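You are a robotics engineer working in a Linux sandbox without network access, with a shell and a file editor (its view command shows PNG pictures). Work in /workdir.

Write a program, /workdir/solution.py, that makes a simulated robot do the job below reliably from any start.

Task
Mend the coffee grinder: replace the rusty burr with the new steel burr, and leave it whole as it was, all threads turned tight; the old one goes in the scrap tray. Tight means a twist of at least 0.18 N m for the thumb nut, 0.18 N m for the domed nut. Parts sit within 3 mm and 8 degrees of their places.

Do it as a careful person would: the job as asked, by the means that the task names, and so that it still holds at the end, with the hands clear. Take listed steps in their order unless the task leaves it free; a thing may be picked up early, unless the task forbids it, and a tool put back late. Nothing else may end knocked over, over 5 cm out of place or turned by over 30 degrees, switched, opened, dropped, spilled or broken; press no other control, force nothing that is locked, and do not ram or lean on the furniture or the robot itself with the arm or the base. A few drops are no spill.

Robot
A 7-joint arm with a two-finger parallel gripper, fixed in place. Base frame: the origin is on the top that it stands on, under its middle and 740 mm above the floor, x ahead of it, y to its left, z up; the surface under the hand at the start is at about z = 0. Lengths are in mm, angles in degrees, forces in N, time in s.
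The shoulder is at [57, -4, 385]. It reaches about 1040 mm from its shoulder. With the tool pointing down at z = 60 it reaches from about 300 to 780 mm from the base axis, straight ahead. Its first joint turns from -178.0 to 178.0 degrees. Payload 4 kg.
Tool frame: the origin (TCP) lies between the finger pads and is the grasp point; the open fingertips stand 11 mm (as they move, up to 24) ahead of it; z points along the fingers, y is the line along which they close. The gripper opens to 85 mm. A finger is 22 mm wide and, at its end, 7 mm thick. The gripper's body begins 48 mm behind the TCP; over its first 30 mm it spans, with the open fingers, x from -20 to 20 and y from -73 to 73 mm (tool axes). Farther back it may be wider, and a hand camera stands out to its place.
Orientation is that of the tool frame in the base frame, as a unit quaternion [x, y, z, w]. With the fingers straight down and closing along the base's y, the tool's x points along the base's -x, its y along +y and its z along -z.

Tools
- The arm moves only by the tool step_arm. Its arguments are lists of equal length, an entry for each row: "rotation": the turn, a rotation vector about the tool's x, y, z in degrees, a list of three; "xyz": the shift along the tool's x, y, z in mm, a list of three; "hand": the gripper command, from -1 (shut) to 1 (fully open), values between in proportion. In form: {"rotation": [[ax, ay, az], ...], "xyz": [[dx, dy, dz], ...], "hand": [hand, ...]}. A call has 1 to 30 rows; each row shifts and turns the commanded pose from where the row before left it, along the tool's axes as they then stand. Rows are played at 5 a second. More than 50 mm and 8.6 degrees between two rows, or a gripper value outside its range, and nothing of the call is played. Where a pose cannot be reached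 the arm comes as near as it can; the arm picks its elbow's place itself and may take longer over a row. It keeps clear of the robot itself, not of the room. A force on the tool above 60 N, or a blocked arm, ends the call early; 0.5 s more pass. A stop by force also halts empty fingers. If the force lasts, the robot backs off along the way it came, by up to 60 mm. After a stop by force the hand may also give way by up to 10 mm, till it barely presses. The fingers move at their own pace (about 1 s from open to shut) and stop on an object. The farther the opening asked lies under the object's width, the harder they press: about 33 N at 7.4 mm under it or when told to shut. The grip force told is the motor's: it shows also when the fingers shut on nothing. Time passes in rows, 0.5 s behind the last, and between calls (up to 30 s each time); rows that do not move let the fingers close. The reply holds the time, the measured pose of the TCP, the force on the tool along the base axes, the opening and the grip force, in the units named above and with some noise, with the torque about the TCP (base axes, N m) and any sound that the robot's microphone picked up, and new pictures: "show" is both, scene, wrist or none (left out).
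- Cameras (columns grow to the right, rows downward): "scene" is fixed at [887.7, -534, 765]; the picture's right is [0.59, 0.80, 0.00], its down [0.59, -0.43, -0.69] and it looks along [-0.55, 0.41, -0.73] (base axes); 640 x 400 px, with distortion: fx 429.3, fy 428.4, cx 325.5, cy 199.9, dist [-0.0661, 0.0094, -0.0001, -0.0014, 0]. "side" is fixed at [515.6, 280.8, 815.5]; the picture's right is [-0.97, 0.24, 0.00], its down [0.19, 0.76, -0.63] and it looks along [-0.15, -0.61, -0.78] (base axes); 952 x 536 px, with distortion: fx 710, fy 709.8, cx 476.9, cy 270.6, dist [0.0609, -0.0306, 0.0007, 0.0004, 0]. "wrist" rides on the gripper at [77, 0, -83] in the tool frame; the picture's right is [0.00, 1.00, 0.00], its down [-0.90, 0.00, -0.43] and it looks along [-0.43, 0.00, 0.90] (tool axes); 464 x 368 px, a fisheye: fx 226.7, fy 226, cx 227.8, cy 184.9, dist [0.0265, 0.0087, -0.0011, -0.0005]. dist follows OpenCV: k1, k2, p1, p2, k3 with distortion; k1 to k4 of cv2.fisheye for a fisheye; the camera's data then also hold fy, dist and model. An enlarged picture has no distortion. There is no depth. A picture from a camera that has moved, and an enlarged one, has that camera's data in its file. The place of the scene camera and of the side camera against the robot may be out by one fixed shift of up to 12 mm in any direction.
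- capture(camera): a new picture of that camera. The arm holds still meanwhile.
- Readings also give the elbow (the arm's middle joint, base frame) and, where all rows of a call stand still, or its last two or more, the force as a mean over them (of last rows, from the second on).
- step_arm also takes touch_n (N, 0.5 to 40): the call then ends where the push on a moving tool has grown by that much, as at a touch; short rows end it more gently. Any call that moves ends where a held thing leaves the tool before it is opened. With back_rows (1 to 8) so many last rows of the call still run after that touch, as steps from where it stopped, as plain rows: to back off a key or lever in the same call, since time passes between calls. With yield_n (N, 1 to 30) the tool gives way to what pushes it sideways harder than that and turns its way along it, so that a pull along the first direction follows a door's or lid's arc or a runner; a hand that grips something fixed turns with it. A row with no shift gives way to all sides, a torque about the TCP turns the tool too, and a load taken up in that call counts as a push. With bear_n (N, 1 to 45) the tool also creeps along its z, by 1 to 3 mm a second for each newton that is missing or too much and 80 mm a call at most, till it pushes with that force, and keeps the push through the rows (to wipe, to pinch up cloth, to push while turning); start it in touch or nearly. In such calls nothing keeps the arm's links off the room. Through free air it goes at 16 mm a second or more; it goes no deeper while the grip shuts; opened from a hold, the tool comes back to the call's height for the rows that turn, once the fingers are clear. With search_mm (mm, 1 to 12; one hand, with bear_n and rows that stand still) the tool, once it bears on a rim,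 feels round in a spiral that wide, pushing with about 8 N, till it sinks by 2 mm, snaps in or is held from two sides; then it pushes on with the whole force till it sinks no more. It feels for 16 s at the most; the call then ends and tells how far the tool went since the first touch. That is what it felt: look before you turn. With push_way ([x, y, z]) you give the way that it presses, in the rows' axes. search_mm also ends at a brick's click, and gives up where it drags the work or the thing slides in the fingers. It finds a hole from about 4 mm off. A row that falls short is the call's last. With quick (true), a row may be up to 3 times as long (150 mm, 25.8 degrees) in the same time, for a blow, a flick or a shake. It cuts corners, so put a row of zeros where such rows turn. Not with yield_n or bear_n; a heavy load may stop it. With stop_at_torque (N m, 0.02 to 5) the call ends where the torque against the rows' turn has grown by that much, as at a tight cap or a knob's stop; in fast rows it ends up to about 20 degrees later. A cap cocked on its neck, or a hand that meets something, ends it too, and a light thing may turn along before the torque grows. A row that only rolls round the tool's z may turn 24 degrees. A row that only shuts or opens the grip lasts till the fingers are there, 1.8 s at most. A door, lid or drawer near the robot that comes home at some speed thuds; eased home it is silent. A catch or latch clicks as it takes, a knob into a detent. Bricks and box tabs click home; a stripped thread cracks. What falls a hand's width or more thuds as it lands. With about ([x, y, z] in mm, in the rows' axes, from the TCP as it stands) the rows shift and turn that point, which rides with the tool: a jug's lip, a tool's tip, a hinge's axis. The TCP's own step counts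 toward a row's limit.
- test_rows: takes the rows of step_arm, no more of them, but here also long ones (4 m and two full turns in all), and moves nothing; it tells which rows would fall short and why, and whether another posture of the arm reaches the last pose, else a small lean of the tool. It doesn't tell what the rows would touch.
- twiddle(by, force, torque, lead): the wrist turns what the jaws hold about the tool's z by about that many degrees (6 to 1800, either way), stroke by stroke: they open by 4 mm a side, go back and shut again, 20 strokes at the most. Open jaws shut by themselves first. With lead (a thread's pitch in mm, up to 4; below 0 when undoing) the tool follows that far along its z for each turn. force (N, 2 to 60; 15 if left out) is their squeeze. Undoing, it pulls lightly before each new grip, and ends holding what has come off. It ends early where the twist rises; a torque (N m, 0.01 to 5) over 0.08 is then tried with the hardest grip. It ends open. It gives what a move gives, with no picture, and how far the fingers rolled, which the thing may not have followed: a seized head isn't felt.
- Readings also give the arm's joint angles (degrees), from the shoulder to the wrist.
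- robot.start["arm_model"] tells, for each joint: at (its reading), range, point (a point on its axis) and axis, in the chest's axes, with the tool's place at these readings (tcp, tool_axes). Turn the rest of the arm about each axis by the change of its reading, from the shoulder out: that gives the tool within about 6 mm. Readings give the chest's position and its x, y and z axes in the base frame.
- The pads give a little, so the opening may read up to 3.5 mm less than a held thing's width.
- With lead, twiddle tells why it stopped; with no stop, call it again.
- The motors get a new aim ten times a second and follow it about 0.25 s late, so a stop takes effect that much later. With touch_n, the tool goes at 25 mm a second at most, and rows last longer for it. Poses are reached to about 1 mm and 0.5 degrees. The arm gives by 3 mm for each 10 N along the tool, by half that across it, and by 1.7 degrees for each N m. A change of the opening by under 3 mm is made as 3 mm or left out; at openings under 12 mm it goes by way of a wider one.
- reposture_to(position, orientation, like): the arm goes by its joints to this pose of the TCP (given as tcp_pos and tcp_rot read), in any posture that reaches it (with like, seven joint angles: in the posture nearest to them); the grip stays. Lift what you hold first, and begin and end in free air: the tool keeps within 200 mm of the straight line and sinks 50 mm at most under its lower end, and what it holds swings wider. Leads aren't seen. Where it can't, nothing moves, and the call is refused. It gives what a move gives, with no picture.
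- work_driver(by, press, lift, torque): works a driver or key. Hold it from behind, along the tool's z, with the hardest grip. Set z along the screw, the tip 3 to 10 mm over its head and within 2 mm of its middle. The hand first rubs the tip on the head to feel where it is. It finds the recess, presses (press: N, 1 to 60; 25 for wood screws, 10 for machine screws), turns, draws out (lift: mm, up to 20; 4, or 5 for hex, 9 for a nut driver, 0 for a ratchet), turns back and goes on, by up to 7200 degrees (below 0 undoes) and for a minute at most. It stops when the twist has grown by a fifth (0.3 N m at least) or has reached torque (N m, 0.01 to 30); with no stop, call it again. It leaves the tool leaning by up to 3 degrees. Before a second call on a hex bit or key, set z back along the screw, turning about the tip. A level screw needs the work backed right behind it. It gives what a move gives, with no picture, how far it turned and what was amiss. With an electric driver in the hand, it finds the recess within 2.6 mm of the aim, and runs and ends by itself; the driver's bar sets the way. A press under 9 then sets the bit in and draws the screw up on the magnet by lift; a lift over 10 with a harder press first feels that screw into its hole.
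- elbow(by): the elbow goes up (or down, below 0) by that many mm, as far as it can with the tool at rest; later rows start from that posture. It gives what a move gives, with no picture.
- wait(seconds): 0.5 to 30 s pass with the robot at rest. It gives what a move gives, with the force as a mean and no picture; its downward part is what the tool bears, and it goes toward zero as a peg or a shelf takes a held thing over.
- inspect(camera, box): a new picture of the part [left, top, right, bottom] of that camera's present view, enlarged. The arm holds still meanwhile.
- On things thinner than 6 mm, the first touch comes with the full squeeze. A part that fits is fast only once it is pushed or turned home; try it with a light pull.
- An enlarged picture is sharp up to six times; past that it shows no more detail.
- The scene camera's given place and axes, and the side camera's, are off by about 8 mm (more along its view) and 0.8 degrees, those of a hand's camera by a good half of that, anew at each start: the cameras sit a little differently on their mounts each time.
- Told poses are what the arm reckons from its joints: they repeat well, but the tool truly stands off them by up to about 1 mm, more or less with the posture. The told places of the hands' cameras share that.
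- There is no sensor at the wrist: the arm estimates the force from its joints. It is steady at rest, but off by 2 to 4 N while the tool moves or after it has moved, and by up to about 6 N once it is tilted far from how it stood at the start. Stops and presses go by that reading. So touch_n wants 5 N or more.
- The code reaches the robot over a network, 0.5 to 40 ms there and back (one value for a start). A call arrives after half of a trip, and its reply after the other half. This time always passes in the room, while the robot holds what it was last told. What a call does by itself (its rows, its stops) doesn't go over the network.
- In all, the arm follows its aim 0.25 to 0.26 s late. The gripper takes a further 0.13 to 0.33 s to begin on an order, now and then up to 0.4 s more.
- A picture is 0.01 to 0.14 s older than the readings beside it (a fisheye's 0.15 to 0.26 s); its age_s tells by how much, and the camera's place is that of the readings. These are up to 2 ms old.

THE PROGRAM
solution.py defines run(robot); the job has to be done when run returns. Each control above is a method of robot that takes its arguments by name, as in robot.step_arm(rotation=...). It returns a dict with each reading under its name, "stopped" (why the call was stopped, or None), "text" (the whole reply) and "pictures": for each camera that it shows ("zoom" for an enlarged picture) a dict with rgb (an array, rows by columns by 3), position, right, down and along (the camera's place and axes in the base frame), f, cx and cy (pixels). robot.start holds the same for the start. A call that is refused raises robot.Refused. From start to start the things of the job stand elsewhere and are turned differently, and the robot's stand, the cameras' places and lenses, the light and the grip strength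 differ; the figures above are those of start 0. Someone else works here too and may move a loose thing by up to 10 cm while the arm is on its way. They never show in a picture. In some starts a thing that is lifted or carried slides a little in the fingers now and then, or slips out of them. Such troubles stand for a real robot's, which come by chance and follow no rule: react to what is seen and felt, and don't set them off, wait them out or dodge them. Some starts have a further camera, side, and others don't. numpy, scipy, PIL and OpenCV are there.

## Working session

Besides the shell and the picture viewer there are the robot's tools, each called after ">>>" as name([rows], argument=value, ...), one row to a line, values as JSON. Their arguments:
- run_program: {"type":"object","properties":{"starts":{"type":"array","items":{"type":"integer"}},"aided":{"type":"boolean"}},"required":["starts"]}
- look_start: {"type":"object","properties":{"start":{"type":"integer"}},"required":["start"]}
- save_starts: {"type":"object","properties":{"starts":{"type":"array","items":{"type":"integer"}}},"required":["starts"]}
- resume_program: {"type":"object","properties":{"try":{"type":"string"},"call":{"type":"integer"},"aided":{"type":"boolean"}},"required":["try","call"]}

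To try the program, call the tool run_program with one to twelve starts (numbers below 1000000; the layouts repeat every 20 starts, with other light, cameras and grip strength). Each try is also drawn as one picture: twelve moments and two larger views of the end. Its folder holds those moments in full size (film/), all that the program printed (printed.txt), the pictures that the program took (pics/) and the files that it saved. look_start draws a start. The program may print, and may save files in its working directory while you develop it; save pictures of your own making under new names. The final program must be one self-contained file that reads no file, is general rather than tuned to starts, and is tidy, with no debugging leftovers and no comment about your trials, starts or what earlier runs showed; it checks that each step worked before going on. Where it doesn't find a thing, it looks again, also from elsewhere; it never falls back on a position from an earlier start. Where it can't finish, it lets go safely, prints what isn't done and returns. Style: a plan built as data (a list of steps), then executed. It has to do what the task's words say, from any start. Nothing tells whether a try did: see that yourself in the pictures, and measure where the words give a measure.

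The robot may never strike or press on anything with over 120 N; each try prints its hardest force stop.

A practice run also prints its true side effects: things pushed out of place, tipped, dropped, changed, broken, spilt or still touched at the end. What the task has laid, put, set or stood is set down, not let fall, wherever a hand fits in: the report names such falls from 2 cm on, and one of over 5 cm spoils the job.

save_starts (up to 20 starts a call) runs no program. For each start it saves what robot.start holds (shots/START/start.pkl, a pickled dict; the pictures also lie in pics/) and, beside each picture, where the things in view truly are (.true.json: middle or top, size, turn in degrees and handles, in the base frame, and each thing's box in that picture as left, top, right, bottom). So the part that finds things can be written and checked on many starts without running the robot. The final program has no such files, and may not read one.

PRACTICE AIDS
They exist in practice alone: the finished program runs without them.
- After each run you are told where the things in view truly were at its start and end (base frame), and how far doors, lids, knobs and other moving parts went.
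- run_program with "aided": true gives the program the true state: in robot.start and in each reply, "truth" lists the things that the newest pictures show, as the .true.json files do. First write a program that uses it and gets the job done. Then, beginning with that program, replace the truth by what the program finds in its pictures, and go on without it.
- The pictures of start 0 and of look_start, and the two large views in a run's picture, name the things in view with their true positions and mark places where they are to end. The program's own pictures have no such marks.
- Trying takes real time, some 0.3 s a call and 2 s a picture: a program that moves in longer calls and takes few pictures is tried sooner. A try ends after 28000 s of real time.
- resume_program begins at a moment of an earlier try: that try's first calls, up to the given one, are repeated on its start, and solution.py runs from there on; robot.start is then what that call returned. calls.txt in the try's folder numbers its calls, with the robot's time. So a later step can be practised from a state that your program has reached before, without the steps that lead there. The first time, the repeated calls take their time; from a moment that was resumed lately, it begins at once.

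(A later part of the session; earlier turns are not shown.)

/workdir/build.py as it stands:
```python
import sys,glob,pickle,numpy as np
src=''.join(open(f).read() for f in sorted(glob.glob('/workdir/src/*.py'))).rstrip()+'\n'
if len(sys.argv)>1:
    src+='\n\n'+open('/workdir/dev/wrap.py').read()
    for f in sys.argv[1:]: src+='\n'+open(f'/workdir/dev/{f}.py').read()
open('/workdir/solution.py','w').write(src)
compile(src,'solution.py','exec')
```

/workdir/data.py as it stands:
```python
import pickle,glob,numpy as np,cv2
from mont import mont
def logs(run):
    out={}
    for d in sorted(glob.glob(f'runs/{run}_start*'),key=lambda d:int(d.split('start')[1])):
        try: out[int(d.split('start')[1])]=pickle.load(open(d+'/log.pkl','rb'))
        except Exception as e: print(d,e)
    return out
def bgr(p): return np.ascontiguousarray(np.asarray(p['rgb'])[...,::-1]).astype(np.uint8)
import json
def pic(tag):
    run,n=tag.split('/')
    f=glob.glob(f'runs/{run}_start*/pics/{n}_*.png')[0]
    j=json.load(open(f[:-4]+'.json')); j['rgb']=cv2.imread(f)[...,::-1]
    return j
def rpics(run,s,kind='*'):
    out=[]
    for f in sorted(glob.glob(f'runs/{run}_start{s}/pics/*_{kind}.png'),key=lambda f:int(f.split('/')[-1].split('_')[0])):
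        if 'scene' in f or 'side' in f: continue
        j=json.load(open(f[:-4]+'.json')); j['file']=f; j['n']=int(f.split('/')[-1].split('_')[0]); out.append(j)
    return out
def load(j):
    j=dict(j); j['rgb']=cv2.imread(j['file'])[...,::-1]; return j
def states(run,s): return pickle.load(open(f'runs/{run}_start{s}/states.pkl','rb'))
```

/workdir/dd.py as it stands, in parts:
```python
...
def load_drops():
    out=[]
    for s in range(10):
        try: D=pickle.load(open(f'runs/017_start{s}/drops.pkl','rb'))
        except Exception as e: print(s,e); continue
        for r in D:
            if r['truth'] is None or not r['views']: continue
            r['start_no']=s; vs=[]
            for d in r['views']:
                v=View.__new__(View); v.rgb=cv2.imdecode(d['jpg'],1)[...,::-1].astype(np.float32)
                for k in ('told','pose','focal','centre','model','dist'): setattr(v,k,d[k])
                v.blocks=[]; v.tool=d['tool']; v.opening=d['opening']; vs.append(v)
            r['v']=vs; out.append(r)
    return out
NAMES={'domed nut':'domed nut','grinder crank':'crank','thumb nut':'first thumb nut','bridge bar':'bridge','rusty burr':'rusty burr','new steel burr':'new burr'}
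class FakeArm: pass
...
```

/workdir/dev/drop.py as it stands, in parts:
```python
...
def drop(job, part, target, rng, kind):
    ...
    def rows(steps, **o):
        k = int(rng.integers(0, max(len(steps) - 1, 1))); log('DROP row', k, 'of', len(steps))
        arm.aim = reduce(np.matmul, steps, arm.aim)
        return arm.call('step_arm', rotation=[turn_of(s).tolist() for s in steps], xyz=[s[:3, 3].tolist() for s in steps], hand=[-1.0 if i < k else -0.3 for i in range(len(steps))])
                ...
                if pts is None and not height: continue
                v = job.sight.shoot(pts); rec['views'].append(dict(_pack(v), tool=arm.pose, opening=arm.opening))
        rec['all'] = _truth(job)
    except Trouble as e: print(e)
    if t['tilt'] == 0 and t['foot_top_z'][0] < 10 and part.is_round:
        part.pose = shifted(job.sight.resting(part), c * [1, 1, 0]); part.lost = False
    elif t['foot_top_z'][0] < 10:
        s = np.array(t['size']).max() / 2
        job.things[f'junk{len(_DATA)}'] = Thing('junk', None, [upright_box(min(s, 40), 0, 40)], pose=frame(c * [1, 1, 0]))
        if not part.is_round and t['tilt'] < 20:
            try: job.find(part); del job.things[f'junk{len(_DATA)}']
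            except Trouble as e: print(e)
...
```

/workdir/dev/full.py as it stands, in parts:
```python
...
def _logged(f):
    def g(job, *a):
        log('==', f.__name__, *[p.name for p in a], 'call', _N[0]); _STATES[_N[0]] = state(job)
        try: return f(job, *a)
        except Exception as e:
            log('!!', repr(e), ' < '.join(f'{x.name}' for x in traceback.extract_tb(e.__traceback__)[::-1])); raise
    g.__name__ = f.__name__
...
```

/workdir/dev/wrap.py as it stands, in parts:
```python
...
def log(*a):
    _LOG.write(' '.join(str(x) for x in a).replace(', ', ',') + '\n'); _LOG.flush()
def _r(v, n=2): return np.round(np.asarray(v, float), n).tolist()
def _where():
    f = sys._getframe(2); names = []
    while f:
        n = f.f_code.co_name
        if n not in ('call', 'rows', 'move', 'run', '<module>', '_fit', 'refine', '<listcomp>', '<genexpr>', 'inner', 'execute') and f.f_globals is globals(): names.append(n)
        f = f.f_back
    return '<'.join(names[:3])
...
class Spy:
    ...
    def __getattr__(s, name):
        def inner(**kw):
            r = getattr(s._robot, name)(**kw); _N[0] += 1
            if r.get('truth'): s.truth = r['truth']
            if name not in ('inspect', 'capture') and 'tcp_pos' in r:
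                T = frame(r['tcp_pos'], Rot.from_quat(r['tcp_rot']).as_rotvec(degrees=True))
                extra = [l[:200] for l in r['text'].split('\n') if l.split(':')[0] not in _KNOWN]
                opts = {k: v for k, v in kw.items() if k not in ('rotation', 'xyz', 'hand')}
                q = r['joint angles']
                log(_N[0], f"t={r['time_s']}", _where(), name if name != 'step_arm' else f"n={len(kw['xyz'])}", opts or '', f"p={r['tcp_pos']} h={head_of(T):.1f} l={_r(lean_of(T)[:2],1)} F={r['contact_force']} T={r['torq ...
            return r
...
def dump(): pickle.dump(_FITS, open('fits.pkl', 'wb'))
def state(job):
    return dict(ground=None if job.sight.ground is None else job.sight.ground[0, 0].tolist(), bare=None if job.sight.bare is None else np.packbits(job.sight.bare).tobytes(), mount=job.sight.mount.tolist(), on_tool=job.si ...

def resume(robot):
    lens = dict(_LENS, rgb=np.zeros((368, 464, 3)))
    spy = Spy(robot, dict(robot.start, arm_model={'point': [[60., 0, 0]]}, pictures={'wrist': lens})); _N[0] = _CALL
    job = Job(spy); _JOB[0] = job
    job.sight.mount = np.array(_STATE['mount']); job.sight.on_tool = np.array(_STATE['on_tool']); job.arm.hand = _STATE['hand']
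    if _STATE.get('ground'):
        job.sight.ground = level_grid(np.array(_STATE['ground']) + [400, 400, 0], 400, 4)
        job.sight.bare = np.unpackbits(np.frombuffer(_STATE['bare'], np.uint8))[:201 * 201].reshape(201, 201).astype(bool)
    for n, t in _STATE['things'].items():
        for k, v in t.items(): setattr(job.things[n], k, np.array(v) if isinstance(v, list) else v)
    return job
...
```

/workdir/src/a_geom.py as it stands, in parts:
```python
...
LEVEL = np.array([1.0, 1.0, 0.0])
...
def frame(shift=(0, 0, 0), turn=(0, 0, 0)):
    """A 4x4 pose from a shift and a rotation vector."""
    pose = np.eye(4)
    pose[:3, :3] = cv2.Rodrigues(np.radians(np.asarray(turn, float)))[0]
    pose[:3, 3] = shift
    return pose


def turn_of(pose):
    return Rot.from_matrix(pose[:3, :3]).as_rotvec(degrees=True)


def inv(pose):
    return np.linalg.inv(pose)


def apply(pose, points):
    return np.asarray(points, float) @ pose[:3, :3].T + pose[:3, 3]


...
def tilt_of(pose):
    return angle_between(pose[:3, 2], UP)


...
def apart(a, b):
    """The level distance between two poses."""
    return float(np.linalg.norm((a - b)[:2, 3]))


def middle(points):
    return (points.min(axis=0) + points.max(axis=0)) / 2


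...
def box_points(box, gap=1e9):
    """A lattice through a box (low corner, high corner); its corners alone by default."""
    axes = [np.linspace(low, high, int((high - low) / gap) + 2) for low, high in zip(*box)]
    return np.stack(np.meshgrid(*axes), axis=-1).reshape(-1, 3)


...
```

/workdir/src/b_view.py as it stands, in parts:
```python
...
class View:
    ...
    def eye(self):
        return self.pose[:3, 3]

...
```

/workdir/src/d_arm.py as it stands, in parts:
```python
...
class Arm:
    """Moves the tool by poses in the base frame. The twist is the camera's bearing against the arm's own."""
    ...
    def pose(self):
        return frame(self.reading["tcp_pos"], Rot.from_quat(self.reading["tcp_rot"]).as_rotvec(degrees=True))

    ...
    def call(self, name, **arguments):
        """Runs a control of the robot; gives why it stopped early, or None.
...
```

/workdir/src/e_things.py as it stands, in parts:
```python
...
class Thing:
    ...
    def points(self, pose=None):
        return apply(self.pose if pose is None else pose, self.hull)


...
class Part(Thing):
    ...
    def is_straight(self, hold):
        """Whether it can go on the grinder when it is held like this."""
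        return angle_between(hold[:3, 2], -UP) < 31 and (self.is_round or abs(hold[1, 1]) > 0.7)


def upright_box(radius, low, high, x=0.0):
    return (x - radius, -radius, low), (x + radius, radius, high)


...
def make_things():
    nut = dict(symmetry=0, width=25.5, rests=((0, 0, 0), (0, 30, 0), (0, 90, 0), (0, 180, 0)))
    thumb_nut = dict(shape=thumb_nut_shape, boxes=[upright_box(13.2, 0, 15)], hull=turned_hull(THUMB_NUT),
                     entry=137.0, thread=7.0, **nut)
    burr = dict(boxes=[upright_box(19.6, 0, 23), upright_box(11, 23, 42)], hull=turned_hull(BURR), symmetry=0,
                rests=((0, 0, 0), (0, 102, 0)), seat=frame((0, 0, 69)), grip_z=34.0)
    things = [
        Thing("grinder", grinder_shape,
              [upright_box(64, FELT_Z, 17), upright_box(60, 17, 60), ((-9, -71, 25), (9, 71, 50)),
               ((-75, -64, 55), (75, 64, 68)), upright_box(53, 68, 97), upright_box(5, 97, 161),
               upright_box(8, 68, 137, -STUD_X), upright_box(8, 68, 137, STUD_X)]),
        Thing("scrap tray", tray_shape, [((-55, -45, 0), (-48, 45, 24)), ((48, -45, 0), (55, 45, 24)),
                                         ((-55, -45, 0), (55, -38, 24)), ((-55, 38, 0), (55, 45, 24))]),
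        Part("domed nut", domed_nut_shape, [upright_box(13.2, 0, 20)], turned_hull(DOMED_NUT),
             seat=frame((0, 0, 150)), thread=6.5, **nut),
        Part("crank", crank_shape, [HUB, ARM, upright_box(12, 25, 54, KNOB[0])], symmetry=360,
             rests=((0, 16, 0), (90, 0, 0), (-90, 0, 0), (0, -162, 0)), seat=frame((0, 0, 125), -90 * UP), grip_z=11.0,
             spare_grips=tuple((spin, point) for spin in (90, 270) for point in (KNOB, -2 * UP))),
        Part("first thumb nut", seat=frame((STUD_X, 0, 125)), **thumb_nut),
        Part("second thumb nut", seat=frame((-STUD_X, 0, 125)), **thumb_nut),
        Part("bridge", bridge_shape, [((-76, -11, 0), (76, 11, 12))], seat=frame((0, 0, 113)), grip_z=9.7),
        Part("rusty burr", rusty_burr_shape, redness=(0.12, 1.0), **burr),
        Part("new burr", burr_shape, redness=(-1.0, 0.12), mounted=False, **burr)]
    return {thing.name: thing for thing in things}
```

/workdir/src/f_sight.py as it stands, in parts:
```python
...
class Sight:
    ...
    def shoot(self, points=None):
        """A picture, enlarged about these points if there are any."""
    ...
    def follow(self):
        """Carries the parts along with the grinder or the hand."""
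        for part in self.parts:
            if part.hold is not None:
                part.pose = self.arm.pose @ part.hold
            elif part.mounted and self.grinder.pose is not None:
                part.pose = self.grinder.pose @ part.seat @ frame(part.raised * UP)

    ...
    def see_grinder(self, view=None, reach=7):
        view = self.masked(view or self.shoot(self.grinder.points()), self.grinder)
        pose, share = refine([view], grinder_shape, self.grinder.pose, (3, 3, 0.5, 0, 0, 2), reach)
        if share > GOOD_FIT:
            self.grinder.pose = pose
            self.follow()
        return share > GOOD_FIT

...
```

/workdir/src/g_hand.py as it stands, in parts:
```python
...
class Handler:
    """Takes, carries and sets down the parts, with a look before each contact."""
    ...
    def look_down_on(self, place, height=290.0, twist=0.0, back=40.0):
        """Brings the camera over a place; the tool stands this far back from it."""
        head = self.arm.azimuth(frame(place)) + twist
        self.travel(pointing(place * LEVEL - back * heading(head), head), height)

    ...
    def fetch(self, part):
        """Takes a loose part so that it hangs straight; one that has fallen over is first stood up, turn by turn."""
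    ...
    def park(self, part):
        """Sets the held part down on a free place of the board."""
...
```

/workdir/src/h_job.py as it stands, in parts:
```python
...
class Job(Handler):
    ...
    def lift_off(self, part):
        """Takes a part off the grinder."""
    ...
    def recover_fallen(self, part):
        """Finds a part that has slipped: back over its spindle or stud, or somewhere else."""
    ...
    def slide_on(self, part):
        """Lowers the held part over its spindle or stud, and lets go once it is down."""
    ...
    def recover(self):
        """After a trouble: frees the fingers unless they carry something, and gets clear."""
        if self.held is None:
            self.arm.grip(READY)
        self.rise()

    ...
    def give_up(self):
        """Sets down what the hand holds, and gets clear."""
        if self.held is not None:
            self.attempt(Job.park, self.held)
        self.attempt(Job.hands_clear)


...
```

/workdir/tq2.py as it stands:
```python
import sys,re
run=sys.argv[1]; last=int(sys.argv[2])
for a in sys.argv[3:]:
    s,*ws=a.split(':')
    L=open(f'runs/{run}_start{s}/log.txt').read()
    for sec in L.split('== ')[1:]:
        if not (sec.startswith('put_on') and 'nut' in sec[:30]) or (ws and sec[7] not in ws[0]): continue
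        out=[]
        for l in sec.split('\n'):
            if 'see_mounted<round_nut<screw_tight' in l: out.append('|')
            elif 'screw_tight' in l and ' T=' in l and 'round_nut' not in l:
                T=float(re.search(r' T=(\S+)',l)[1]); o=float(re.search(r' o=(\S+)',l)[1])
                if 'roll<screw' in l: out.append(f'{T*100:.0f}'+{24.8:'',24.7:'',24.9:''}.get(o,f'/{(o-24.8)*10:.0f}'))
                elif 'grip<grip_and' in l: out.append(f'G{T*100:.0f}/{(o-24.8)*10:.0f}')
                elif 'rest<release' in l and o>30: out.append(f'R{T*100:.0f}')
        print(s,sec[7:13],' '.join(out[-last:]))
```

View /workdir/runs/018_start34/film.png

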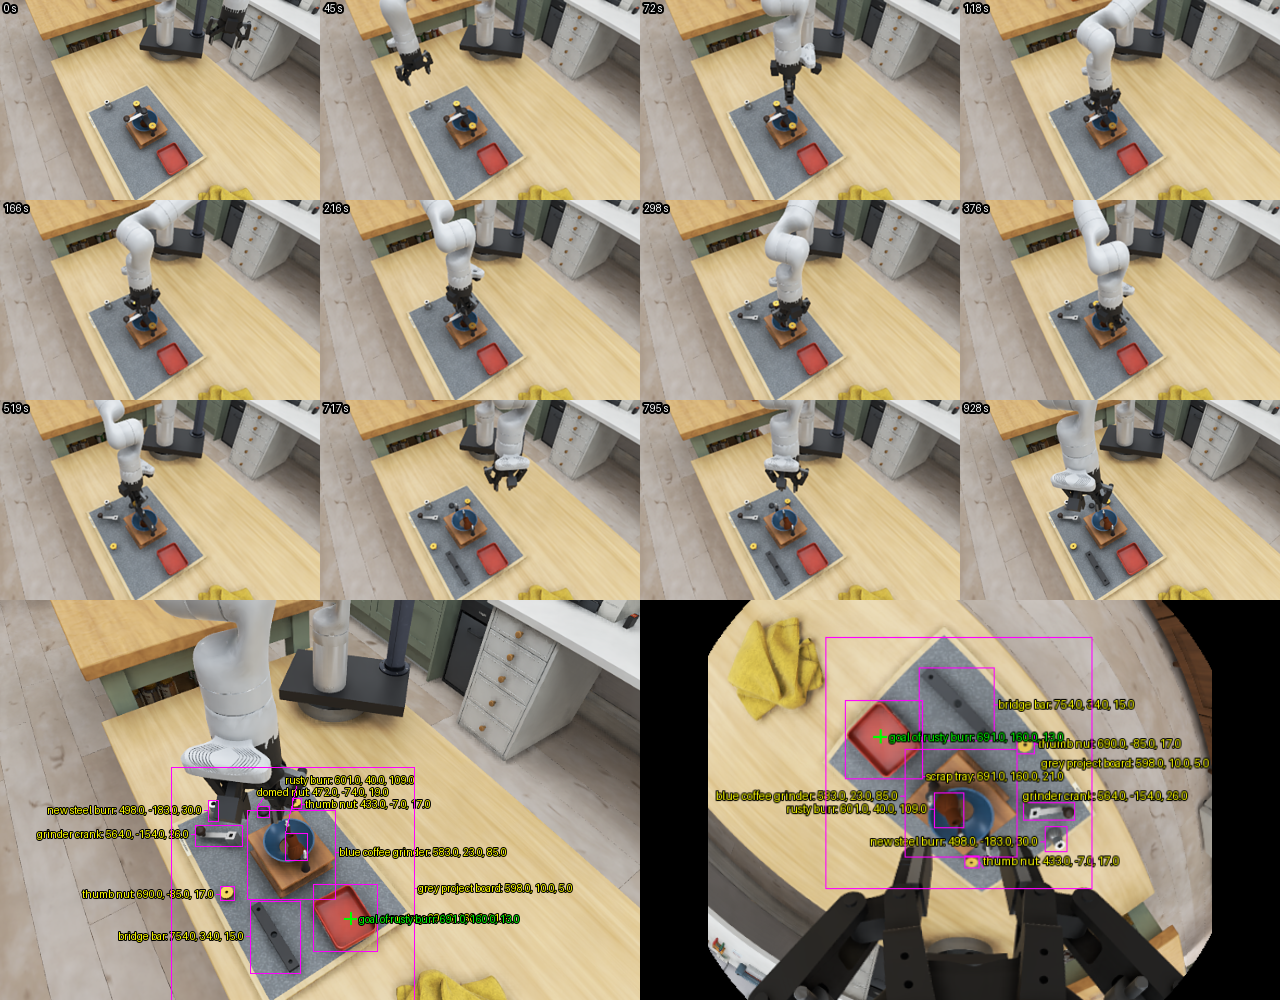

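```bash
cd /workdir && sed -i "s/if 'roll<screw' in l:/if 'roll<screw' in l or 'roll<turn_until' in l:/" tq2.py && python3 tq2.py 018 48 32 33 35; echo; python3 tq2.py 016 30 20 22 23
```

```text
32 first  G-10/12 -3/12 | G1/0 -9 | G0/8 5/8 | G-2/12 17/8 18/8 8/8 3/8 9/8 18/8 20/8 16/8 0/8 4/8 9/8 2/8 -1/8 4/8 -5/8 2/8 11/8 7/8 4/8 13/8 9/8 7/8 3/8 -9/8 -14/8 -7/8 2/8 | G8/8 6/8 0/8 4/8 1/8 5/8 7/8 28/8 31/8 61/8
32 second 5 -4 -3 8 | G0/8 6/8 11/8 14/8 8/8 8/8 10/8 8/8 9/8 10/8 3/8 -6/8 -1/8 -6/8 -5/8 -2/8 14/8 14/8 12/8 5/8 7/8 4/8 10/8 -1/8 11/8 20/8 16/8 6/8 7/8 15/8 10/8 | G10/12 4/12 1/12 8/12 6/12 4/12 7/12 18/12 37/12 33/8 46
32 domed  16/12 11/12 9/12 23/12 | G9/8 7/8 7/8 10/8 1/8 4/8 15/8 11/8 1/8 2/8 8/8 5/8 -5/8 -9/8 -4/8 -1/8 -4/8 5/8 2/8 1/8 3/8 5/8 3/8 -2/8 3/8 4/8 3/8 -3/8 -4/8 10/8 9/8 | G5/0 9 9 17 9 7 3 14 32 43 44/4
33 first  | G1/8 13/8 | G-7/11 -1/11 | G12/2 3/2 11/2 -1/2 13/2 13/2 4/2 0/2 0/2 -4/2 15/2 8/2 12/2 20/2 8/2 4/2 4/2 10/2 15/2 4/2 -1/2 9/2 11/2 11/2 11/2 13/2 4/2 -2/2 | G8/2 14/2 15/2 9/2 8/2 11/2 10/2 17/2 20/2 26/2 42/5 34/8
33 second 17/11 8/11 16/11 12/11 | G-1/8 2/8 -1/8 -1/8 -3/8 0/8 -2/8 0/8 6/8 17/8 20/8 -1/8 4/8 6/8 13/8 13/8 11/8 22/8 11/8 10/8 0/8 -6/8 -10/8 -8/8 12/8 14/8 11/8 18/8 13/8 3/8 6/8 | G8/2 5/2 1/2 3/2 -2/2 4/2 25/2 20/2 37/2 38/5 37/8
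33 domed  4/2 | G-7/8 1/8 17/5 15/5 10/5 17/5 14/5 7/5 5/5 9/5 3/5 2/5 4/5 -5/2 11/2 8/2 12/2 -1/2 0/2 0/2 1/2 5/2 16/2 4/2 1/2 7/2 3/2 15/2 5/2 10/2 16/2 | G-4/11 1/11 0/11 1/11 -3/11 -18/11 -2/11 7/11 19/11 7/5 10/2 25/2 48/5 29/8
35 first  -9/2 8/2 5/2 | G-8/2 11/2 6/2 -2/2 -1/2 7/2 -8/2 2/2 -8/2 8/2 -10/2 3/2 -12/2 15/2 10/2 -5/2 -11/2 -12/2 0/2 -9/2 12/2 9/2 5/2 0/2 9/2 -5/2 -5/2 4/2 3/2 4/2 -1/2 | G-5/9 5/9 15/9 -5/9 2/9 5/9 7/9 -9/9 14/6 27/2 36/2 58/6
35 second -2/9 -4/9 10/9 | G-9/2 -4/2 0/2 -26/2 2/2 -9/2 -9/2 -10/2 -9/2 -1/2 -9/2 0/2 -13/2 1/2 -6/2 -2/2 -7/2 -2/2 4/2 -11/2 10/2 -4/2 6/2 -4/2 5/2 1/2 -5/2 -18/2 -11/2 16/2 17/2 | G2/9 2/9 8/9 3/9 10/9 0/9 -2/9 4/9 8/2 24/2 24/2 40/9
35 domed  | G-4/13 -16/13 0/13 -1/13 5/13 9/13 0/13 -6/13 -1/13 -18/13 -11/13 -6/13 1/13 2/9 5/9 -9/9 2/9 -6/9 -12/9 0/9 -5/9 2/9 0/9 -8/9 -9/9 -8/9 -9/9 -6/9 -8/9 -5/9 -11/9 | G-13/9 -13/9 3/9 0/9 -5/9 3/9 0/9 -10/9 0/9 21/9 19/13 4/9 23/2 44/6 24/9

20 first  -4 -2 12 23 R20 G19/1 9 3 12 7 11 8 2 11 R-4 | G5/7 3/7 8/7 5/7 4/7 14/7 11/7 11/4 8 32 R-1 G8/1 57/4 R1
20 second -4/7 6/7 7/7 3/7 8/7 3/7 5/7 8/7 4/7 -4/7 3/7 3/7 0/7 R-9 | G12/13 4/13 15/7 14/7 10/7 0/7 2/7 16/7 40/13 R16 G4/13 13/7 20 43 R4
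20 domed  8 19 5 8 27 9 15 14 R24 | G3/7 11/7 22/7 5/7 -6/7 13/7 6/7 -8/7 18 43 R17 G17/1 37 R4 G4/4 36/7 R17 G14/7 44/13 R12
22 first  -6/8 R-10 | G3/12 -7/12 -6/12 8/12 5/12 1/12 3/12 11/12 4/12 8/12 9/12 -2/12 3/12 R1 | G3/0 20 R19 G20/0 2 -3 0 12 5 12 40 R-11
22 second 1/12 2/12 16/12 -6/12 21/12 15/12 5/12 0/12 15/12 15/12 9/12 6/12 -1/12 18/12 8/12 10/12 R11 | G4/0 -6 11 19 13 12 35 R23 G35/0 26 65/4 R25
22 domed  5 16 R8 | G-3/8 3/8 -2/8 12/8 12/8 0/8 19/8 9/8 20 20 58/4 R11 G21/4 33/8 R-4 G-21/8 29/12 -5/8 52 R25 G5/0 26/8 20/12 -1/4 32/4 R-11
23 first  0/7 31/7 13/7 20/7 12/7 8/7 22/7 -9/7 4/7 6/7 18/7 R18 | G20/12 16/12 17/12 14/12 21/12 20/12 34/12 43/12 R9 G-11/12 27/12 15/7 48 R18 G13/0 67/4 R10
23 second 17 30 14 4 10 27 36 3 25 9 13 R22 | G-7/7 16/7 20/7 5/7 6/7 23/7 10/7 23/7 31 59 R34 G14/0 43/4 R34 G14/4 58/7 R16
23 domed  37 9 10 39 R24 G14/0 6 15 17 8 31 26 16 R17 | G3/7 4/7 15/7 1/7 13/7 18/7 37/7 R18 G8/7 23 46 R20 G-10/0 56/4 R19
```

```bash
cd /workdir && cat > t23.py <<'EOF'
from dd import *
D=load_drops(); print(len(D))
for i,r in enumerate(D):
    t=r['truth']; c=apply(inv(r['grinder']),t['centre'])
    if c[2]>40: print(i,r['start_no'],r['part'],r['kind'],np.round(c),'r',round(np.hypot(*c[:2])),t['tilt'],t['foot_top_z'],len(r['v']))
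EOF
python3 t23.py; cat devv.py; grep -h "slipped" runs/01[0-68]_start*/log.txt | sed -E 's/.*the (.*) slipped.*check_hold < call < rows </\1:/' | sort | uniq -c; ls runs/018_start34/pics | tail -5
```

```text
69
17 2 crank off [-30. -21. 124.] r 37 42 [73.0, 176.0] 4
31 4 crank off [ -66. -108.   46.] r 126 104 [2.0, 90.0] 4
44 6 crank off [-27. -10. 131.] r 29 0 [105.0, 156.0] 4
56 7 rusty burr off [  9. -14.  91.] r 17 112 [59.0, 123.0] 4
60 8 crank off [-44. -73.  53.] r 85 90 [4.0, 100.0] 4
import glob
exec(''.join(open(f).read() for f in sorted(glob.glob('/workdir/src/*.py'))),globals())
from data import *
def draw(view,items,k=2,im=None,mask=False):
    if im is None:
        im=cv2.resize(view.rgb[...,::-1].astype(np.uint8),None,fx=k,fy=k,interpolation=cv2.INTER_CUBIC)
        if mask:
            for pose,(lo,hi) in view.blocks:
                c=np.array([[x,y,z] for x in (lo[0],hi[0]) for y in (lo[1],hi[1]) for z in (lo[2],hi[2])])
                for i in range(8):
                    for b in (1,2,4):
                        if not i&b:
                            P=apply(pose,np.linspace(c[i],c[i|b],12)); P=P[(P-view.eye)@view.pose[:3,2]>3]
                            if len(P)>1: cv2.polylines(im,[np.clip((view.project(P)+.5)*k,-9999,9999).astype(np.int32)],False,(255,0,255),1)
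    for shape,pose in items:
        o=Outline(shape,view,pose)
        if not len(o.points): continue
        st,pl=o.edges(3)
        ok=np.max(st*(np.abs(pl)<1.3),axis=1)>0.12
        for p,g in zip(o.pixels,ok):
            q=(p+0.5)*k-0.5
            cv2.circle(im,(int(q[0]*16),int(q[1]*16)),20,(0,255,0) if g else (0,0,255),-1,cv2.LINE_AA,4)
    return im
def ortho(view,pose,z,half,res=0.25):
    g=np.arange(-half,half,res); X,Y=np.meshgrid(g,-g)
    P=apply(pose,np.stack([X,Y,0*X+z],-1))
    return view.sample(view.project(P))[...,::-1].astype(np.uint8).copy()
      1 !! Trouble('the second thumb nut slipped out of the fingers') check_hold < call < rest < shoot < felt_test < park < take_off < g
      1 bridge: move < go < pick < put_on < g
      2 bridge: move < go < rise < travel < slide_on < put_on < g
      1 bridge: move < lift_off < take_off < g
      1 first thumb nut: move < go < pick < put_on < g
      1 first thumb nut: move < go < rise < park < take_off < g
      1 first thumb nut: move < go < travel < slide_on < put_on < g
      1 new burr: move < go < pick < put_on < g
      1 rusty burr: move < go < travel < scrap < g
      1 rusty burr: move < lift_off < scrap < g
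      1 second thumb nut: move < go < pick < put_on < g
      1 second thumb nut: move < go < travel < slide_on < put_on < g
816_zoom.png
817_zoom.json
817_zoom.png
818_zoom.json
818_zoom.png
```

```bash
cd /workdir && cat > dev/redrop.py <<'EOF'
_NAMES = {'domed nut': 'domed nut', 'crank': 'grinder crank', 'first thumb nut': 'thumb nut', 'second thumb nut': 'thumb nut', 'bridge': 'bridge bar', 'rusty burr': 'rusty burr', 'new burr': 'new steel burr'}
_DATA = []; _INJ = [None]
ATTEMPTS = 3
def _truth(job):
    out = {}
    for cam in ('wrist', 'scene', 'side'):
        try: r = job.arm.robot.capture(camera=cam)
        except Exception: continue
        for t in r['truth']:
            if 'centre' in t: out[(t['name'], tuple(t['centre']))] = t
    return list(out.values())
def _mine(job, part, all_=None):
    c = [t for t in (all_ or _truth(job)) if t['name'] == _NAMES[part.name]]
    if 'thumb' in part.name:
        other = [p for p in job.sight.parts if 'thumb' in p.name and p is not part][0]
        job.sight.follow(); o = getattr(other, 'true', None) if other.lost else middle(other.points())
        if o is not None: c = [t for t in c if np.linalg.norm(np.array(t['centre']) - o) > 9]
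    return c[0] if c else None
def _pack(v):
    return dict(jpg=cv2.imencode('.png', v.rgb[..., ::-1].astype(np.uint8))[1], told=v.told, pose=v.pose, focal=v.focal, centre=v.centre, model=v.model, dist=v.dist)
_rows0 = Arm.rows
def _rows(arm, steps, **o):
    job = _JOB[0]
    if _INJ[0] is None or job.held is None or apart(reduce(np.matmul, steps, arm.aim), arm.aim) < 40:
        return _rows0(arm, steps, **o)
    rng, _INJ[0] = _INJ[0], None
    k = int(rng.integers(0, 6)); steps = ([np.eye(4)] * 3 + list(steps))[:k + 9]; log('DROP row', k - 3)
    arm.aim = reduce(np.matmul, steps, arm.aim)
    arm.call('step_arm', rotation=[turn_of(s).tolist() for s in steps], xyz=[s[:3, 3].tolist() for s in steps], hand=[-1.0 if i < k else -0.25 for i in range(len(steps))])
    _rows0(arm, [np.eye(4)] * 4)
Arm.rows = _rows
def _record(job, part, kind):
    arm = job.arm; t = _mine(job, part); g = job.grinder.pose
    rec = dict(part=part.name, kind=kind, truth=t, views=[], grinder=g.copy(), state=state(job)); _DATA.append(rec)
    if t is None: return 'unseen'
    c = np.array(t['centre']); part.true = c
    if c[2] > 40:
        job.recover()
        for twist in (-100, 100, 0):
            job.look_down_on(g[:3, 3], 0, twist, 0)
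            job.sight.see_grinder()
            for pts in (None, apply(g, box_points(upright_box(55, 70, 130)))):
                rec['views'].append(dict(_pack(job.sight.shoot(pts)), tool=arm.pose, opening=arm.opening))
        rec['all'] = _truth(job); rec['grinder'] = job.grinder.pose.copy()
    return f"{np.round(apply(inv(g), c)).astype(int).tolist()} T{t['tilt']}".replace(' ', '')
def _cycle(job, part, kind, carry, rng):
    log('== drop', part.name, kind, 'call', _N[0]); _STATES[_N[0]] = state(job)
    _INJ[0] = rng
    for _ in range(2):
        try: carry(); break
        except Trouble as e:
            log('!!', e)
            if part.lost: break
            job.recover()
    _INJ[0] = None
    if not part.lost: print(part.name[:6], kind, 'no drop'); return
    job.arm.call('wait', seconds=1.5)
    where = _record(job, part, kind); t0 = job.arm.reading['time_s']
    log('== fetch', part.name, kind, where, 'call', _N[0]); _STATES[_N[0]] = state(job)
    out = []
    for attempt in range(3):
        try:
            job.recover(); job.recover_fallen(part)
            out.append(f'see{tilt_of(part.pose):.0f}')
            if part.mounted: job.lift_off(part)
            job.fetch(part); job.park(part)
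            t = _mine(job, part)
            out.append(f"OK T{t and t['tilt']}"); break
        except Trouble as e:
            log('!!', repr(e), ' < '.join(f'{x.name}' for x in traceback.extract_tb(e.__traceback__)[::-1]))
            out.append(str(e).replace('the ', '').replace(part.name, '')[:22].strip())
            if 'nowhere' in str(e) or 'get at' in str(e): break
    print(_N[0], part.name[:6], kind, where, '|'.join(out), f"{job.arm.reading['time_s'] - t0:.0f}s")
    if 'OK' not in out[-1]:
        job.give_up(); part.dead = True; t = _mine(job, part)
        if t:
            c = np.array(t['centre']); part.true = c
            if c[2] > 60: job.blocked = True
            if part.lost: job.things[f'junk{len(_DATA)}'] = Thing('junk', None, [upright_box(min(np.array(t['size']).max() / 2, 40), 0, t['foot_top_z'][1])], pose=frame(c * LEVEL))
_pick0 = Handler.pick
def _pick(job, part):
    _pick0(job, part)
    if not part.is_straight(part.hold): log('HELD', _mine(job, part), 'est', _r(middle(part.points(job.arm.pose @ part.hold)), 0), round(tilt_of(job.arm.pose @ part.hold)))
Handler.pick = _pick
_make0 = Handler.make_out
def _make(job, thing, spot):
    ok = _make0(job, thing, spot)
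    if thing.name in _NAMES: log('MADE', ok, ok and (_r(middle(thing.points()), 0), round(tilt_of(thing.pose))), 'true', _mine(job, thing))
    return ok
Handler.make_out = _make
_STATES = {}
_fit1 = fit
def fit(scene, spread, reach, rounds=7):
    return (_fit0 if sys._getframe(2).f_code.co_name == 'examine' else _fit1)(scene, spread, reach, rounds)
def run(robot):
    job = Job(Spy(robot)); _JOB[0] = job; job.blocked = False
    rng = np.random.default_rng(int(abs(robot.start['pictures']['wrist']['f']) * 1000) % 100000)
    try:
        job.attempt(Job.survey)
        for name in ('domed nut', 'crank', 'first thumb nut', 'second thumb nut', 'bridge', 'rusty burr'):
            part = job.things[name]
            _cycle(job, part, 'off', lambda: (job.scrap if 'rusty' in name else job.take_off)(part), rng)
            if job.blocked and not part.thread or part.mounted: break
        for name in ('new burr', 'bridge', 'first thumb nut', 'crank', 'domed nut'):
            part = job.things[name]
            if part.lost or part.mounted or hasattr(part, 'dead'): continue
            _cycle(job, part, 'on', lambda: (job.fetch(part), job.slide_on(part)), rng)
    except Exception:
        log(traceback.format_exc()); print(traceback.format_exc()[-600:])
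    pickle.dump(_DATA, open('drops.pkl', 'wb')); pickle.dump(_STATES, open('states.pkl', 'wb')); dump()
EOF
sed -i "s/'call', 'rows', 'move', 'run', '<module>', '_fit',/'call', 'rows', '_rows', 'fit', 'move', 'run', '<module>', '_fit',/" dev/wrap.py
python3 build.py redrop
```

```text
(no output)
```

>>> run_program(starts=[10,11,12,13], aided=true)

```text
start 10: the program ran to its end; ended at 266 s after 194 calls; force stops 0; side effects: mend dome on the floor; picture: runs/019_start10/film.png
truly, at the start (base frame, mm): new steel burr middle [1.0, -268.0, 30.0], turned 34.0 degrees; bridge bar middle [202.0, -407.0, 119.0], turned -45.0 degrees; grinder crank middle [176.0, -432.0, 150.0], turned -45.0 degrees; thumb nut middle [158.0, -363.0, 132.0], turned -45.0 degrees; thumb nut middle [245.0, -450.0, 132.0], turned -45.0 degrees; domed nut middle [202.0, -407.0, 160.0], turned -45.0 degrees; rusty burr middle [202.0, -407.0, 90.0], turned -45.0 degrees; mend scrap top [328.0, -492.0, 13.0], turned 22.0 degrees; blue coffee grinder middle [202.0, -407.0, 85.0], turned -45.0 degrees; grey project board middle [187.0, -421.0, 5.0], turned -45.0 degrees
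truly, at the end (base frame, mm): new steel burr middle [1.0, -268.0, 30.0], turned 34.0 degrees; bridge bar middle [201.0, -406.0, 119.0], turned -45.0 degrees; grinder crank middle [175.0, -432.0, 150.0], turned -45.0 degrees; thumb nut middle [157.0, -362.0, 132.0], turned -45.0 degrees; thumb nut middle [245.0, -449.0, 132.0], turned -45.0 degrees; rusty burr middle [201.0, -406.0, 90.0], turned -45.0 degrees; mend scrap top [328.0, -492.0, 13.0], turned 22.0 degrees; blue coffee grinder middle [201.0, -406.0, 85.0], turned -45.0 degrees; grey project board middle [187.0, -420.0, 5.0], turned -45.0 degrees
183 domed  off [-28,47,-730]T0 arm fell short of a po|arm fell short of a po|arm fell short of a po 25s
Trouble: the arm fell short of a pose.
Trouble: the arm fell short of a pose.
Trouble: the arm fell short of a pose.
ows([inv(a) @ b for a, b in zip(poses, poses[1:])], **options)
           ~~~~~~~~~^^^^^^^^^^^^^^^^^^^^^^^^^^^^^^^^^^^^^^^^^^^^^^^^^^^^^^^^^^^
  File "solution.py", line 1711, in _rows
    return _rows0(arm, steps, **o)
  File "solution.py", line 614, in rows
    stopped = self.call("step_arm", rotation=[turn_of(step).tolist() for step in batch],
                        xyz=[step[:3, 3].tolist() for step in batch], hand=[self.hand] * len(batch), **options)
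  File "solution.py", line 606, in call
    raise Trouble("the arm fell short of a pose")
<run_path>.Trouble: the arm fell short of a pose

start 11: the program ran to its end; ended at 509 s after 429 calls; force stops 0; side effects: mend dome is still touched; picture: runs/019_start11/film.png
truly, at the start (base frame, mm): new steel burr middle [453.0, 230.0, 27.0], turned -103.0 degrees; bridge bar middle [445.0, 480.0, 119.0], turned 90.0 degrees; grinder crank middle [482.0, 480.0, 150.0], turned 90.0 degrees; thumb nut middle [445.0, 418.0, 132.0], turned 90.0 degrees; thumb nut middle [445.0, 542.0, 132.0], turned 90.0 degrees; domed nut middle [445.0, 480.0, 160.0], turned 90.0 degrees; rusty burr middle [445.0, 480.0, 90.0], turned 90.0 degrees; mend scrap top [425.0, 652.0, 13.0], turned 86.0 degrees; blue coffee grinder middle [445.0, 480.0, 85.0], turned 90.0 degrees
truly, at the end (base frame, mm): new steel burr middle [453.0, 229.0, 27.0], turned -103.0 degrees; bridge bar middle [445.0, 480.0, 119.0], turned 90.0 degrees; grinder crank middle [482.0, 480.0, 150.0], turned 90.0 degrees; thumb nut middle [445.0, 418.0, 132.0], turned 90.0 degrees; thumb nut middle [445.0, 542.0, 132.0], turned 90.0 degrees; domed nut middle [444.0, 479.0, 201.0], turned -50.0 degrees; rusty burr middle [445.0, 480.0, 90.0], turned 90.0 degrees; mend scrap top [425.0, 652.0, 13.0], turned 86.0 degrees; blue coffee grinder middle [445.0, 480.0, 85.0], turned 90.0 degrees; grey project board middle [465.0, 480.0, 5.0], turned 90.0 degrees; scrap tray middle [425.0, 652.0, 21.0], turned 86.0 degrees
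Trouble: the new burr is nowhere to be seen.
Trouble: the new burr is nowhere to be seen.
Trouble: the new burr is nowhere to be seen.
rap if 'rusty' in name else job.take_off)(part), rng)
                                     ~~~~~~~~~~~~~~~~~~~~~~~~~~~~~~~~~~~~~~~~~~~~~~~~^^^^^^
  File "solution.py", line 1410, in take_off
    self.park(part)
    ~~~~~~~~~^^^^^^
  File "solution.py", line 1225, in park
    pose = self.free_place(part)
  File "solution.py", line 1197, in free_place
    now, room, options = part.pose @ inv(hold), gap_to(self.sight.ground + 12 * UP, others), []
                                                       ~~~~~~~~~~~~~~~~~~^~~~~~~~~
TypeError: unsupported operand type(s) for +: 'NoneType' and 'float'

start 12: the program ran to its end; ended at 666 s after 402 calls; force stops 0; side effects: none; picture: runs/019_start12/film.png
truly, at the start (base frame, mm): new steel burr middle [456.0, 379.0, 30.0], turned 175.0 degrees; bridge bar middle [345.0, 480.0, 119.0], turned 90.0 degrees; grinder crank middle [382.0, 480.0, 150.0], turned 90.0 degrees; thumb nut middle [345.0, 418.0, 132.0], turned 90.0 degrees; thumb nut middle [345.0, 542.0, 132.0], turned 90.0 degrees; domed nut middle [345.0, 480.0, 160.0], turned 90.0 degrees; rusty burr middle [345.0, 480.0, 90.0], turned 90.0 degrees; mend scrap top [325.0, 652.0, 13.0], turned 86.0 degrees
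truly, at the end (base frame, mm): new steel burr middle [456.0, 379.0, 30.0], turned 175.0 degrees; bridge bar middle [345.0, 480.0, 119.0], turned 90.0 degrees; grinder crank middle [340.0, 313.0, 26.0], turned -43.0 degrees; thumb nut middle [345.0, 418.0, 132.0], turned 90.0 degrees; thumb nut middle [345.0, 542.0, 132.0], turned 90.0 degrees; domed nut middle [365.0, 496.0, 88.0], turned -91.0 degrees; rusty burr middle [344.0, 480.0, 90.0], turned 90.0 degrees; mend scrap top [325.0, 652.0, 13.0], turned 86.0 degrees; blue coffee grinder middle [345.0, 480.0, 85.0], turned 90.0 degrees; grey project board middle [365.0, 480.0, 5.0], turned 90.0 degrees; scrap tray middle [325.0, 652.0, 21.0], turned 86.0 degrees
256 domed  off [16,-21,88]T113 is nowhere to be seen 70s
392 crank off [3,-140,23]T162 see162|robot refused a move:|see90|robot refused a move:|see90|robot refused a move: 275s
Trouble: the crank slipped out of the fingers.
 ~~~~~~~~~~~~~^^^^^^
    _assert_stacked_square(a)
    ~~~~~~~~~~~~~~~~~~~~~~^^^
    raise LinAlgError('%d-dimensional array given. Array must be '
            'at least two-dimensional' % a.ndim)
numpy.linalg.LinAlgError: 0-dimensional array given. Array must be at least two-dimensional

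start 13: the program ran to its end; ended at 2062 s after 1153 calls; force stops 0; side effects: none; picture: runs/019_start13/film.png
truly, at the start (base frame, mm): new steel burr middle [349.0, -162.0, 30.0], turned 173.0 degrees; bridge bar middle [380.0, -45.0, 119.0], turned 0.0 degrees; grinder crank middle [380.0, -82.0, 150.0], turned 0.0 degrees; thumb nut middle [318.0, -45.0, 132.0], turned 0.0 degrees; thumb nut middle [442.0, -45.0, 132.0], turned 0.0 degrees; domed nut middle [380.0, -45.0, 160.0], turned 0.0 degrees; rusty burr middle [380.0, -45.0, 90.0], turned 0.0 degrees; mend scrap top [552.0, -25.0, 13.0], turned -4.0 degrees; blue coffee grinder middle [380.0, -45.0, 85.0], turned 0.0 degrees; grey project board middle [380.0, -65.0, 5.0], turned 0.0 degrees
truly, at the end (base frame, mm): new steel burr middle [349.0, -163.0, 30.0], turned 173.0 degrees; bridge bar middle [488.0, -101.0, 15.0], turned 50.0 degrees; grinder crank middle [383.0, -139.0, 53.0], turned 0.0 degrees; thumb nut middle [304.0, -106.0, 77.0], turned 170.0 degrees; thumb nut middle [484.0, -32.0, 17.0], turned -155.0 degrees; domed nut middle [534.0, 67.0, 19.0], turned 132.0 degrees; rusty burr middle [373.0, -54.0, 90.0], turned 4.0 degrees; mend scrap top [593.0, -6.0, 13.0], turned 18.0 degrees; scrap tray middle [593.0, -6.0, 21.0], turned 18.0 degrees; blue coffee grinder middle [373.0, -54.0, 85.0], turned 5.0 degrees; grey project board middle [380.0, -66.0, 5.0], turned 0.0 degrees; yellow t-shirt middle [830.0, 37.0, 22.0], its own corners (two of the hem, then the upper outer ends) [[853.0, -14.0, 3.0], [824.0, 41.0, 2.0], [892.0, 69.0, 1.0], [715.0, -7.0, 1.0]], the middle of its top edge [795.0, 82.0, 2.0], 22% lying open
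358 domed  off [75,210,10]T180 see180|OK T0 186s
602 crank off [3,-86,53]T77 is nowhere to be seen 774s
747 first  off [106,17,17]T180 see180|hand can't get at 26s
910 second off [-73,-46,77]T180 see180|hand can't get at 29s
983 bridge off [111,-56,15]T0 see0|hand can't get at 72s
new bu on no drop
1153 domed  on [84,129,19]T180 see180|slipped out of finger|see6|OK T0 162s
```

```bash
cd /workdir && grep -v "rest<shoot" runs/019_start11/log.txt | cut -c1-230 | sed -n 10,34p; echo; grep -v "rest<shoot" runs/019_start10/log.txt | tail -42 | head -12 | cut -c1-330; echo; grep -B3 "refused" runs/019_start12/log.txt | cut -c1-300 | head -12
```

```text
   fit#6 note_crank<survey<attempt crank_arm v=1 q=1.00 x=[-0.1,0.09,-0.47,-0.21] at=[445.43,480.23,124.59] yaw=-0.2 tilt=0.0 
   fit#7 note_crank<survey<attempt crank_arm v=1 q=0.21 x=[0.12,-0.14,-0.1,-1.19] at=[445.67,480.25,124.95] yaw=88.8 tilt=0.0 
   fit#8 note_crank<survey<attempt crank_arm v=1 q=0.09 x=[-0.17,0.18,-0.08,3.97] at=[445.7,479.95,124.97] yaw=-176.1 tilt=0.0 
   fit#9 note_crank<survey<attempt crank_arm v=1 q=0.20 x=[-0.46,1.12,-0.84,6.03] at=[446.65,480.6,124.22] yaw=-84.0 tilt=0.0 
16 t=11.8 go<travel<look_down_on n=2  p=[420.5,448.7,290.2] h=51.2 l=[0.1,-0.3] F=[-0.6,-0.3,0.6] T=-0.1 o=85.1 q=22.8,10.7 
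20 t=21.8 go<travel<look_down_on n=12  p=[425.9,646.8,212.4] h=-39.8 l=[8.2,-4.9] F=[-0.8,0.4,0.0] T=0.13 o=85.1 q=38.6,-88.5 
23 t=23.5 go<rise<travel n=1  p=[426.0,646.7,218.9] h=-39.7 l=[8.3,-5.0] F=[-0.4,1.6,-2.1] T=0.04 o=85.1 q=38.6,-88.6 
24 t=29.5 go<travel<look_down_on n=26  p=[426.2,647.0,213.5] h=160.8 l=[8.8,-4.9] F=[0.1,2.4,1.4] T=-0.11 o=85.1 q=8.7,103.5 
27 t=31.2 go<rise<travel n=1  p=[426.5,648.1,218.1] h=160.7 l=[8.8,-4.9] F=[-0.1,2.5,0.2] T=-0.28 o=85.1 q=8.7,103.3 
28 t=34.4 go<travel<look_down_on n=13  p=[425.5,646.7,213.6] h=60.5 l=[8.8,-4.6] F=[0.0,3.1,-2.8] T=0.06 o=85.1 q=23.4,7.9 
31 t=38.0 go<travel<look_down_on n=5  p=[420.8,448.5,289.9] h=51.2 l=[0.2,-0.2] F=[0.3,3.9,-0.8] T=-0.02 o=85.1 q=28.4,13.5 
42 t=45.8 go<travel<look_down_on n=4  p=[326.1,331.8,290.1] h=51.3 l=[-0.1,-0.0] F=[1.1,2.1,-0.5] T=0.0 o=85.1 q=30.9,14.3 
53 t=55.7 go<travel<look_down_on n=14  p=[331.2,280.6,213.4] h=-54.0 l=[0.0,-0.0] F=[0.9,2.9,0.3] T=-0.21 o=85.1 q=54.4,-62.3 
56 t=62.3 go<travel<look_down_on n=25  p=[331.4,280.9,213.5] h=145.8 l=[-0.1,0.0] F=[-0.6,2.8,-2.9] T=0.03 o=85.1 q=-0.3,99.6 
59 t=66.4 go<travel<look_down_on n=13  p=[331.5,280.9,213.0] h=45.8 l=[-0.1,-0.0] F=[-1.0,3.4,-2.6] T=0.01 o=85.1 q=27.3,18.3 
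MADE False False true {'name': 'new steel burr','centre': [453.0,230.0,27.0],'size': [39.0,37.0,42.0],'yaw': -103.0,'tilt': 27,'foot_top_z': [-2.0,56.0]}
65 t=71.3 go<travel<look_down_on n=7  p=[310.7,537.7,290.2] h=64.9 l=[-0.3,0.1] F=[-1.5,0.7,-1.5] T=0.06 o=85.1 q=21.0,9.4 
76 t=79.0 go<travel<look_down_on n=7  p=[531.7,362.1,289.6] h=37.8 l=[0.4,0.4] F=[-0.1,4.5,0.5] T=0.0 o=85.1 q=28.0,13.4 
87 t=87.2 go<travel<look_down_on n=5  p=[514.7,566.5,289.0] h=51.3 l=[7.6,-6.5] F=[-1.0,1.0,-1.4] T=-0.06 o=85.1 q=25.1,7.5 
98 t=95.3 grip<recover<attempt n=2  p=[514.7,566.5,289.9] h=51.3 l=[7.8,-6.4] F=[-1.3,1.1,-0.7] T=-0.11 o=38.0 q=25.1,7.5 
99 t=97.0 grip<survey<attempt n=2  p=[514.7,566.5,289.9] h=51.3 l=[7.8,-6.4] F=[-1.4,1.1,-0.7] T=-0.1 o=85.1 q=25.1,7.5 
100 t=98.0 rest<calibrate<survey wait {'seconds': 0.5} p=[514.7,566.5,289.9] h=51.3 l=[7.8,-6.4] F=[-1.4,1.1,-0.8] T=-0.11 o=85.1 q=25.1,7.5 
   fit#10 calibrate<survey<attempt open_pads v=1 q=0.99 x=[-0.44,0.2,-0.29,0.1,0.06,-0.2] at=[514.7,566.5,289.9] yaw=51.3 tilt=169.9 
102 t=99.3 go<travel<look_down_on n=3  p=[419.2,472.1,290.7] h=52.7 l=[0.3,-0.0] F=[-1.5,4.5,-1.9] T=-0.15 o=85.1 q=24.5,11.3 
   fit#11 see_grinder<scan_grinder<survey grinder v=1 q=0.99 x=[-0.94,0.21,0.3,0.15] at=[445.79,481.06,0.3] yaw=90.1 tilt=0.0 

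    stopped = self.move(target,twist,step)
  File "solution.py",line 633,in move
    return self.rows([inv(a) @ b for a,b in zip(poses,poses[1:])],**options)
           ~~~~~~~~~^^^^^^^^^^^^^^^^^^^^^^^^^^^^^^^^^^^^^^^^^^^^^^^^^^^^^^^^^^^
  File "solution.py",line 1711,in _rows
    return _rows0(arm,steps,**o)
  File "solution.py",line 614,in rows
    stopped = self.call("step_arm",rotation=[turn_of(step).tolist() for step in batch],
                        xyz=[step[:3,3].tolist() for step in batch],hand=[self.hand] * len(batch),**options)
  File "solution.py",line 606,in call
    raise Trouble("the arm fell short of a pose")
<run_path>.Trouble: the arm fell short of a pose

381 t=637.9 go<pick<_pick n=2  p=[392.4,231.8,61.8] h=81.5 l=[49.8,-7.1] F=[0.2,-1.0,0.6] T=0.07 o=23.1 q=-52.8,129.9 
HELD {'name': 'grinder crank','centre': [433.0,261.0,50.0],'size': [24.0,95.0,51.0],'yaw': 176.0,'tilt': 90,'foot_top_z': [37.0,62.0]} est [432.0,259.0,49.0] 90
385 t=639.9 go<rise<park n=6  p=[392.6,232.4,206.7] h=81.5 l=[49.7,-7.1] F=[0.0,-0.5,-0.1] T=0.04 o=23.1 q=-62.1,105.6 
!! Trouble('the robot refused a move: row 1 steps farther than a row can; nothing moved') call < rows < _rows < move < go < travel < park < fetch < _cycle
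386 t=642.9 go<travel<park n=1  p=[392.3,232.6,206.5] h=81.5 l=[49.7,-7.1] F=[-0.2,-0.3,-0.1] T=0.03 o=23.1 q=-62.0,105.7 
387 t=648.2 travel<park<fetch elbow {'by': 200} p=[392.4,232.6,206.5] h=81.5 l=[49.7,-7.1] F=[0.0,-0.5,-0.1] T=0.03 o=23.1 q=-62.0,106.7 ['out of reach,approached as far as the arm can: row 1']
388 t=649.3 rest<shoot<map_felt wait {'seconds': 0.5} p=[392.4,232.6,206.5] h=81.5 l=[49.7,-7.1] F=[0.0,-0.4,-0.1] T=0.02 o=23.1 q=-62.0,106.7 
!! Trouble('the robot refused a move: row 1 steps farther than a row can; nothing moved') call < rows < _rows < move < go < set_down < park < fetch < _cycle
390 t=652.3 go<travel<park n=6  p=[402.3,100.0,231.9] h=81.5 l=[49.7,-7.1] F=[-0.1,0.0,0.2] T=0.11 o=23.1 q=-57.5,112.5 
391 t=653.4 rest<shoot<map_felt wait {'seconds': 0.5} p=[402.3,100.5,231.7] h=81.4 l=[49.9,-7.2] F=[-0.1,0.2,0.0] T=0.1 o=23.1 q=-57.5,112.4 
!! Trouble('the robot refused a move: row 1 steps farther than a row can; nothing moved') call < rows < _rows < move < go < set_down < park < fetch < _cycle
```

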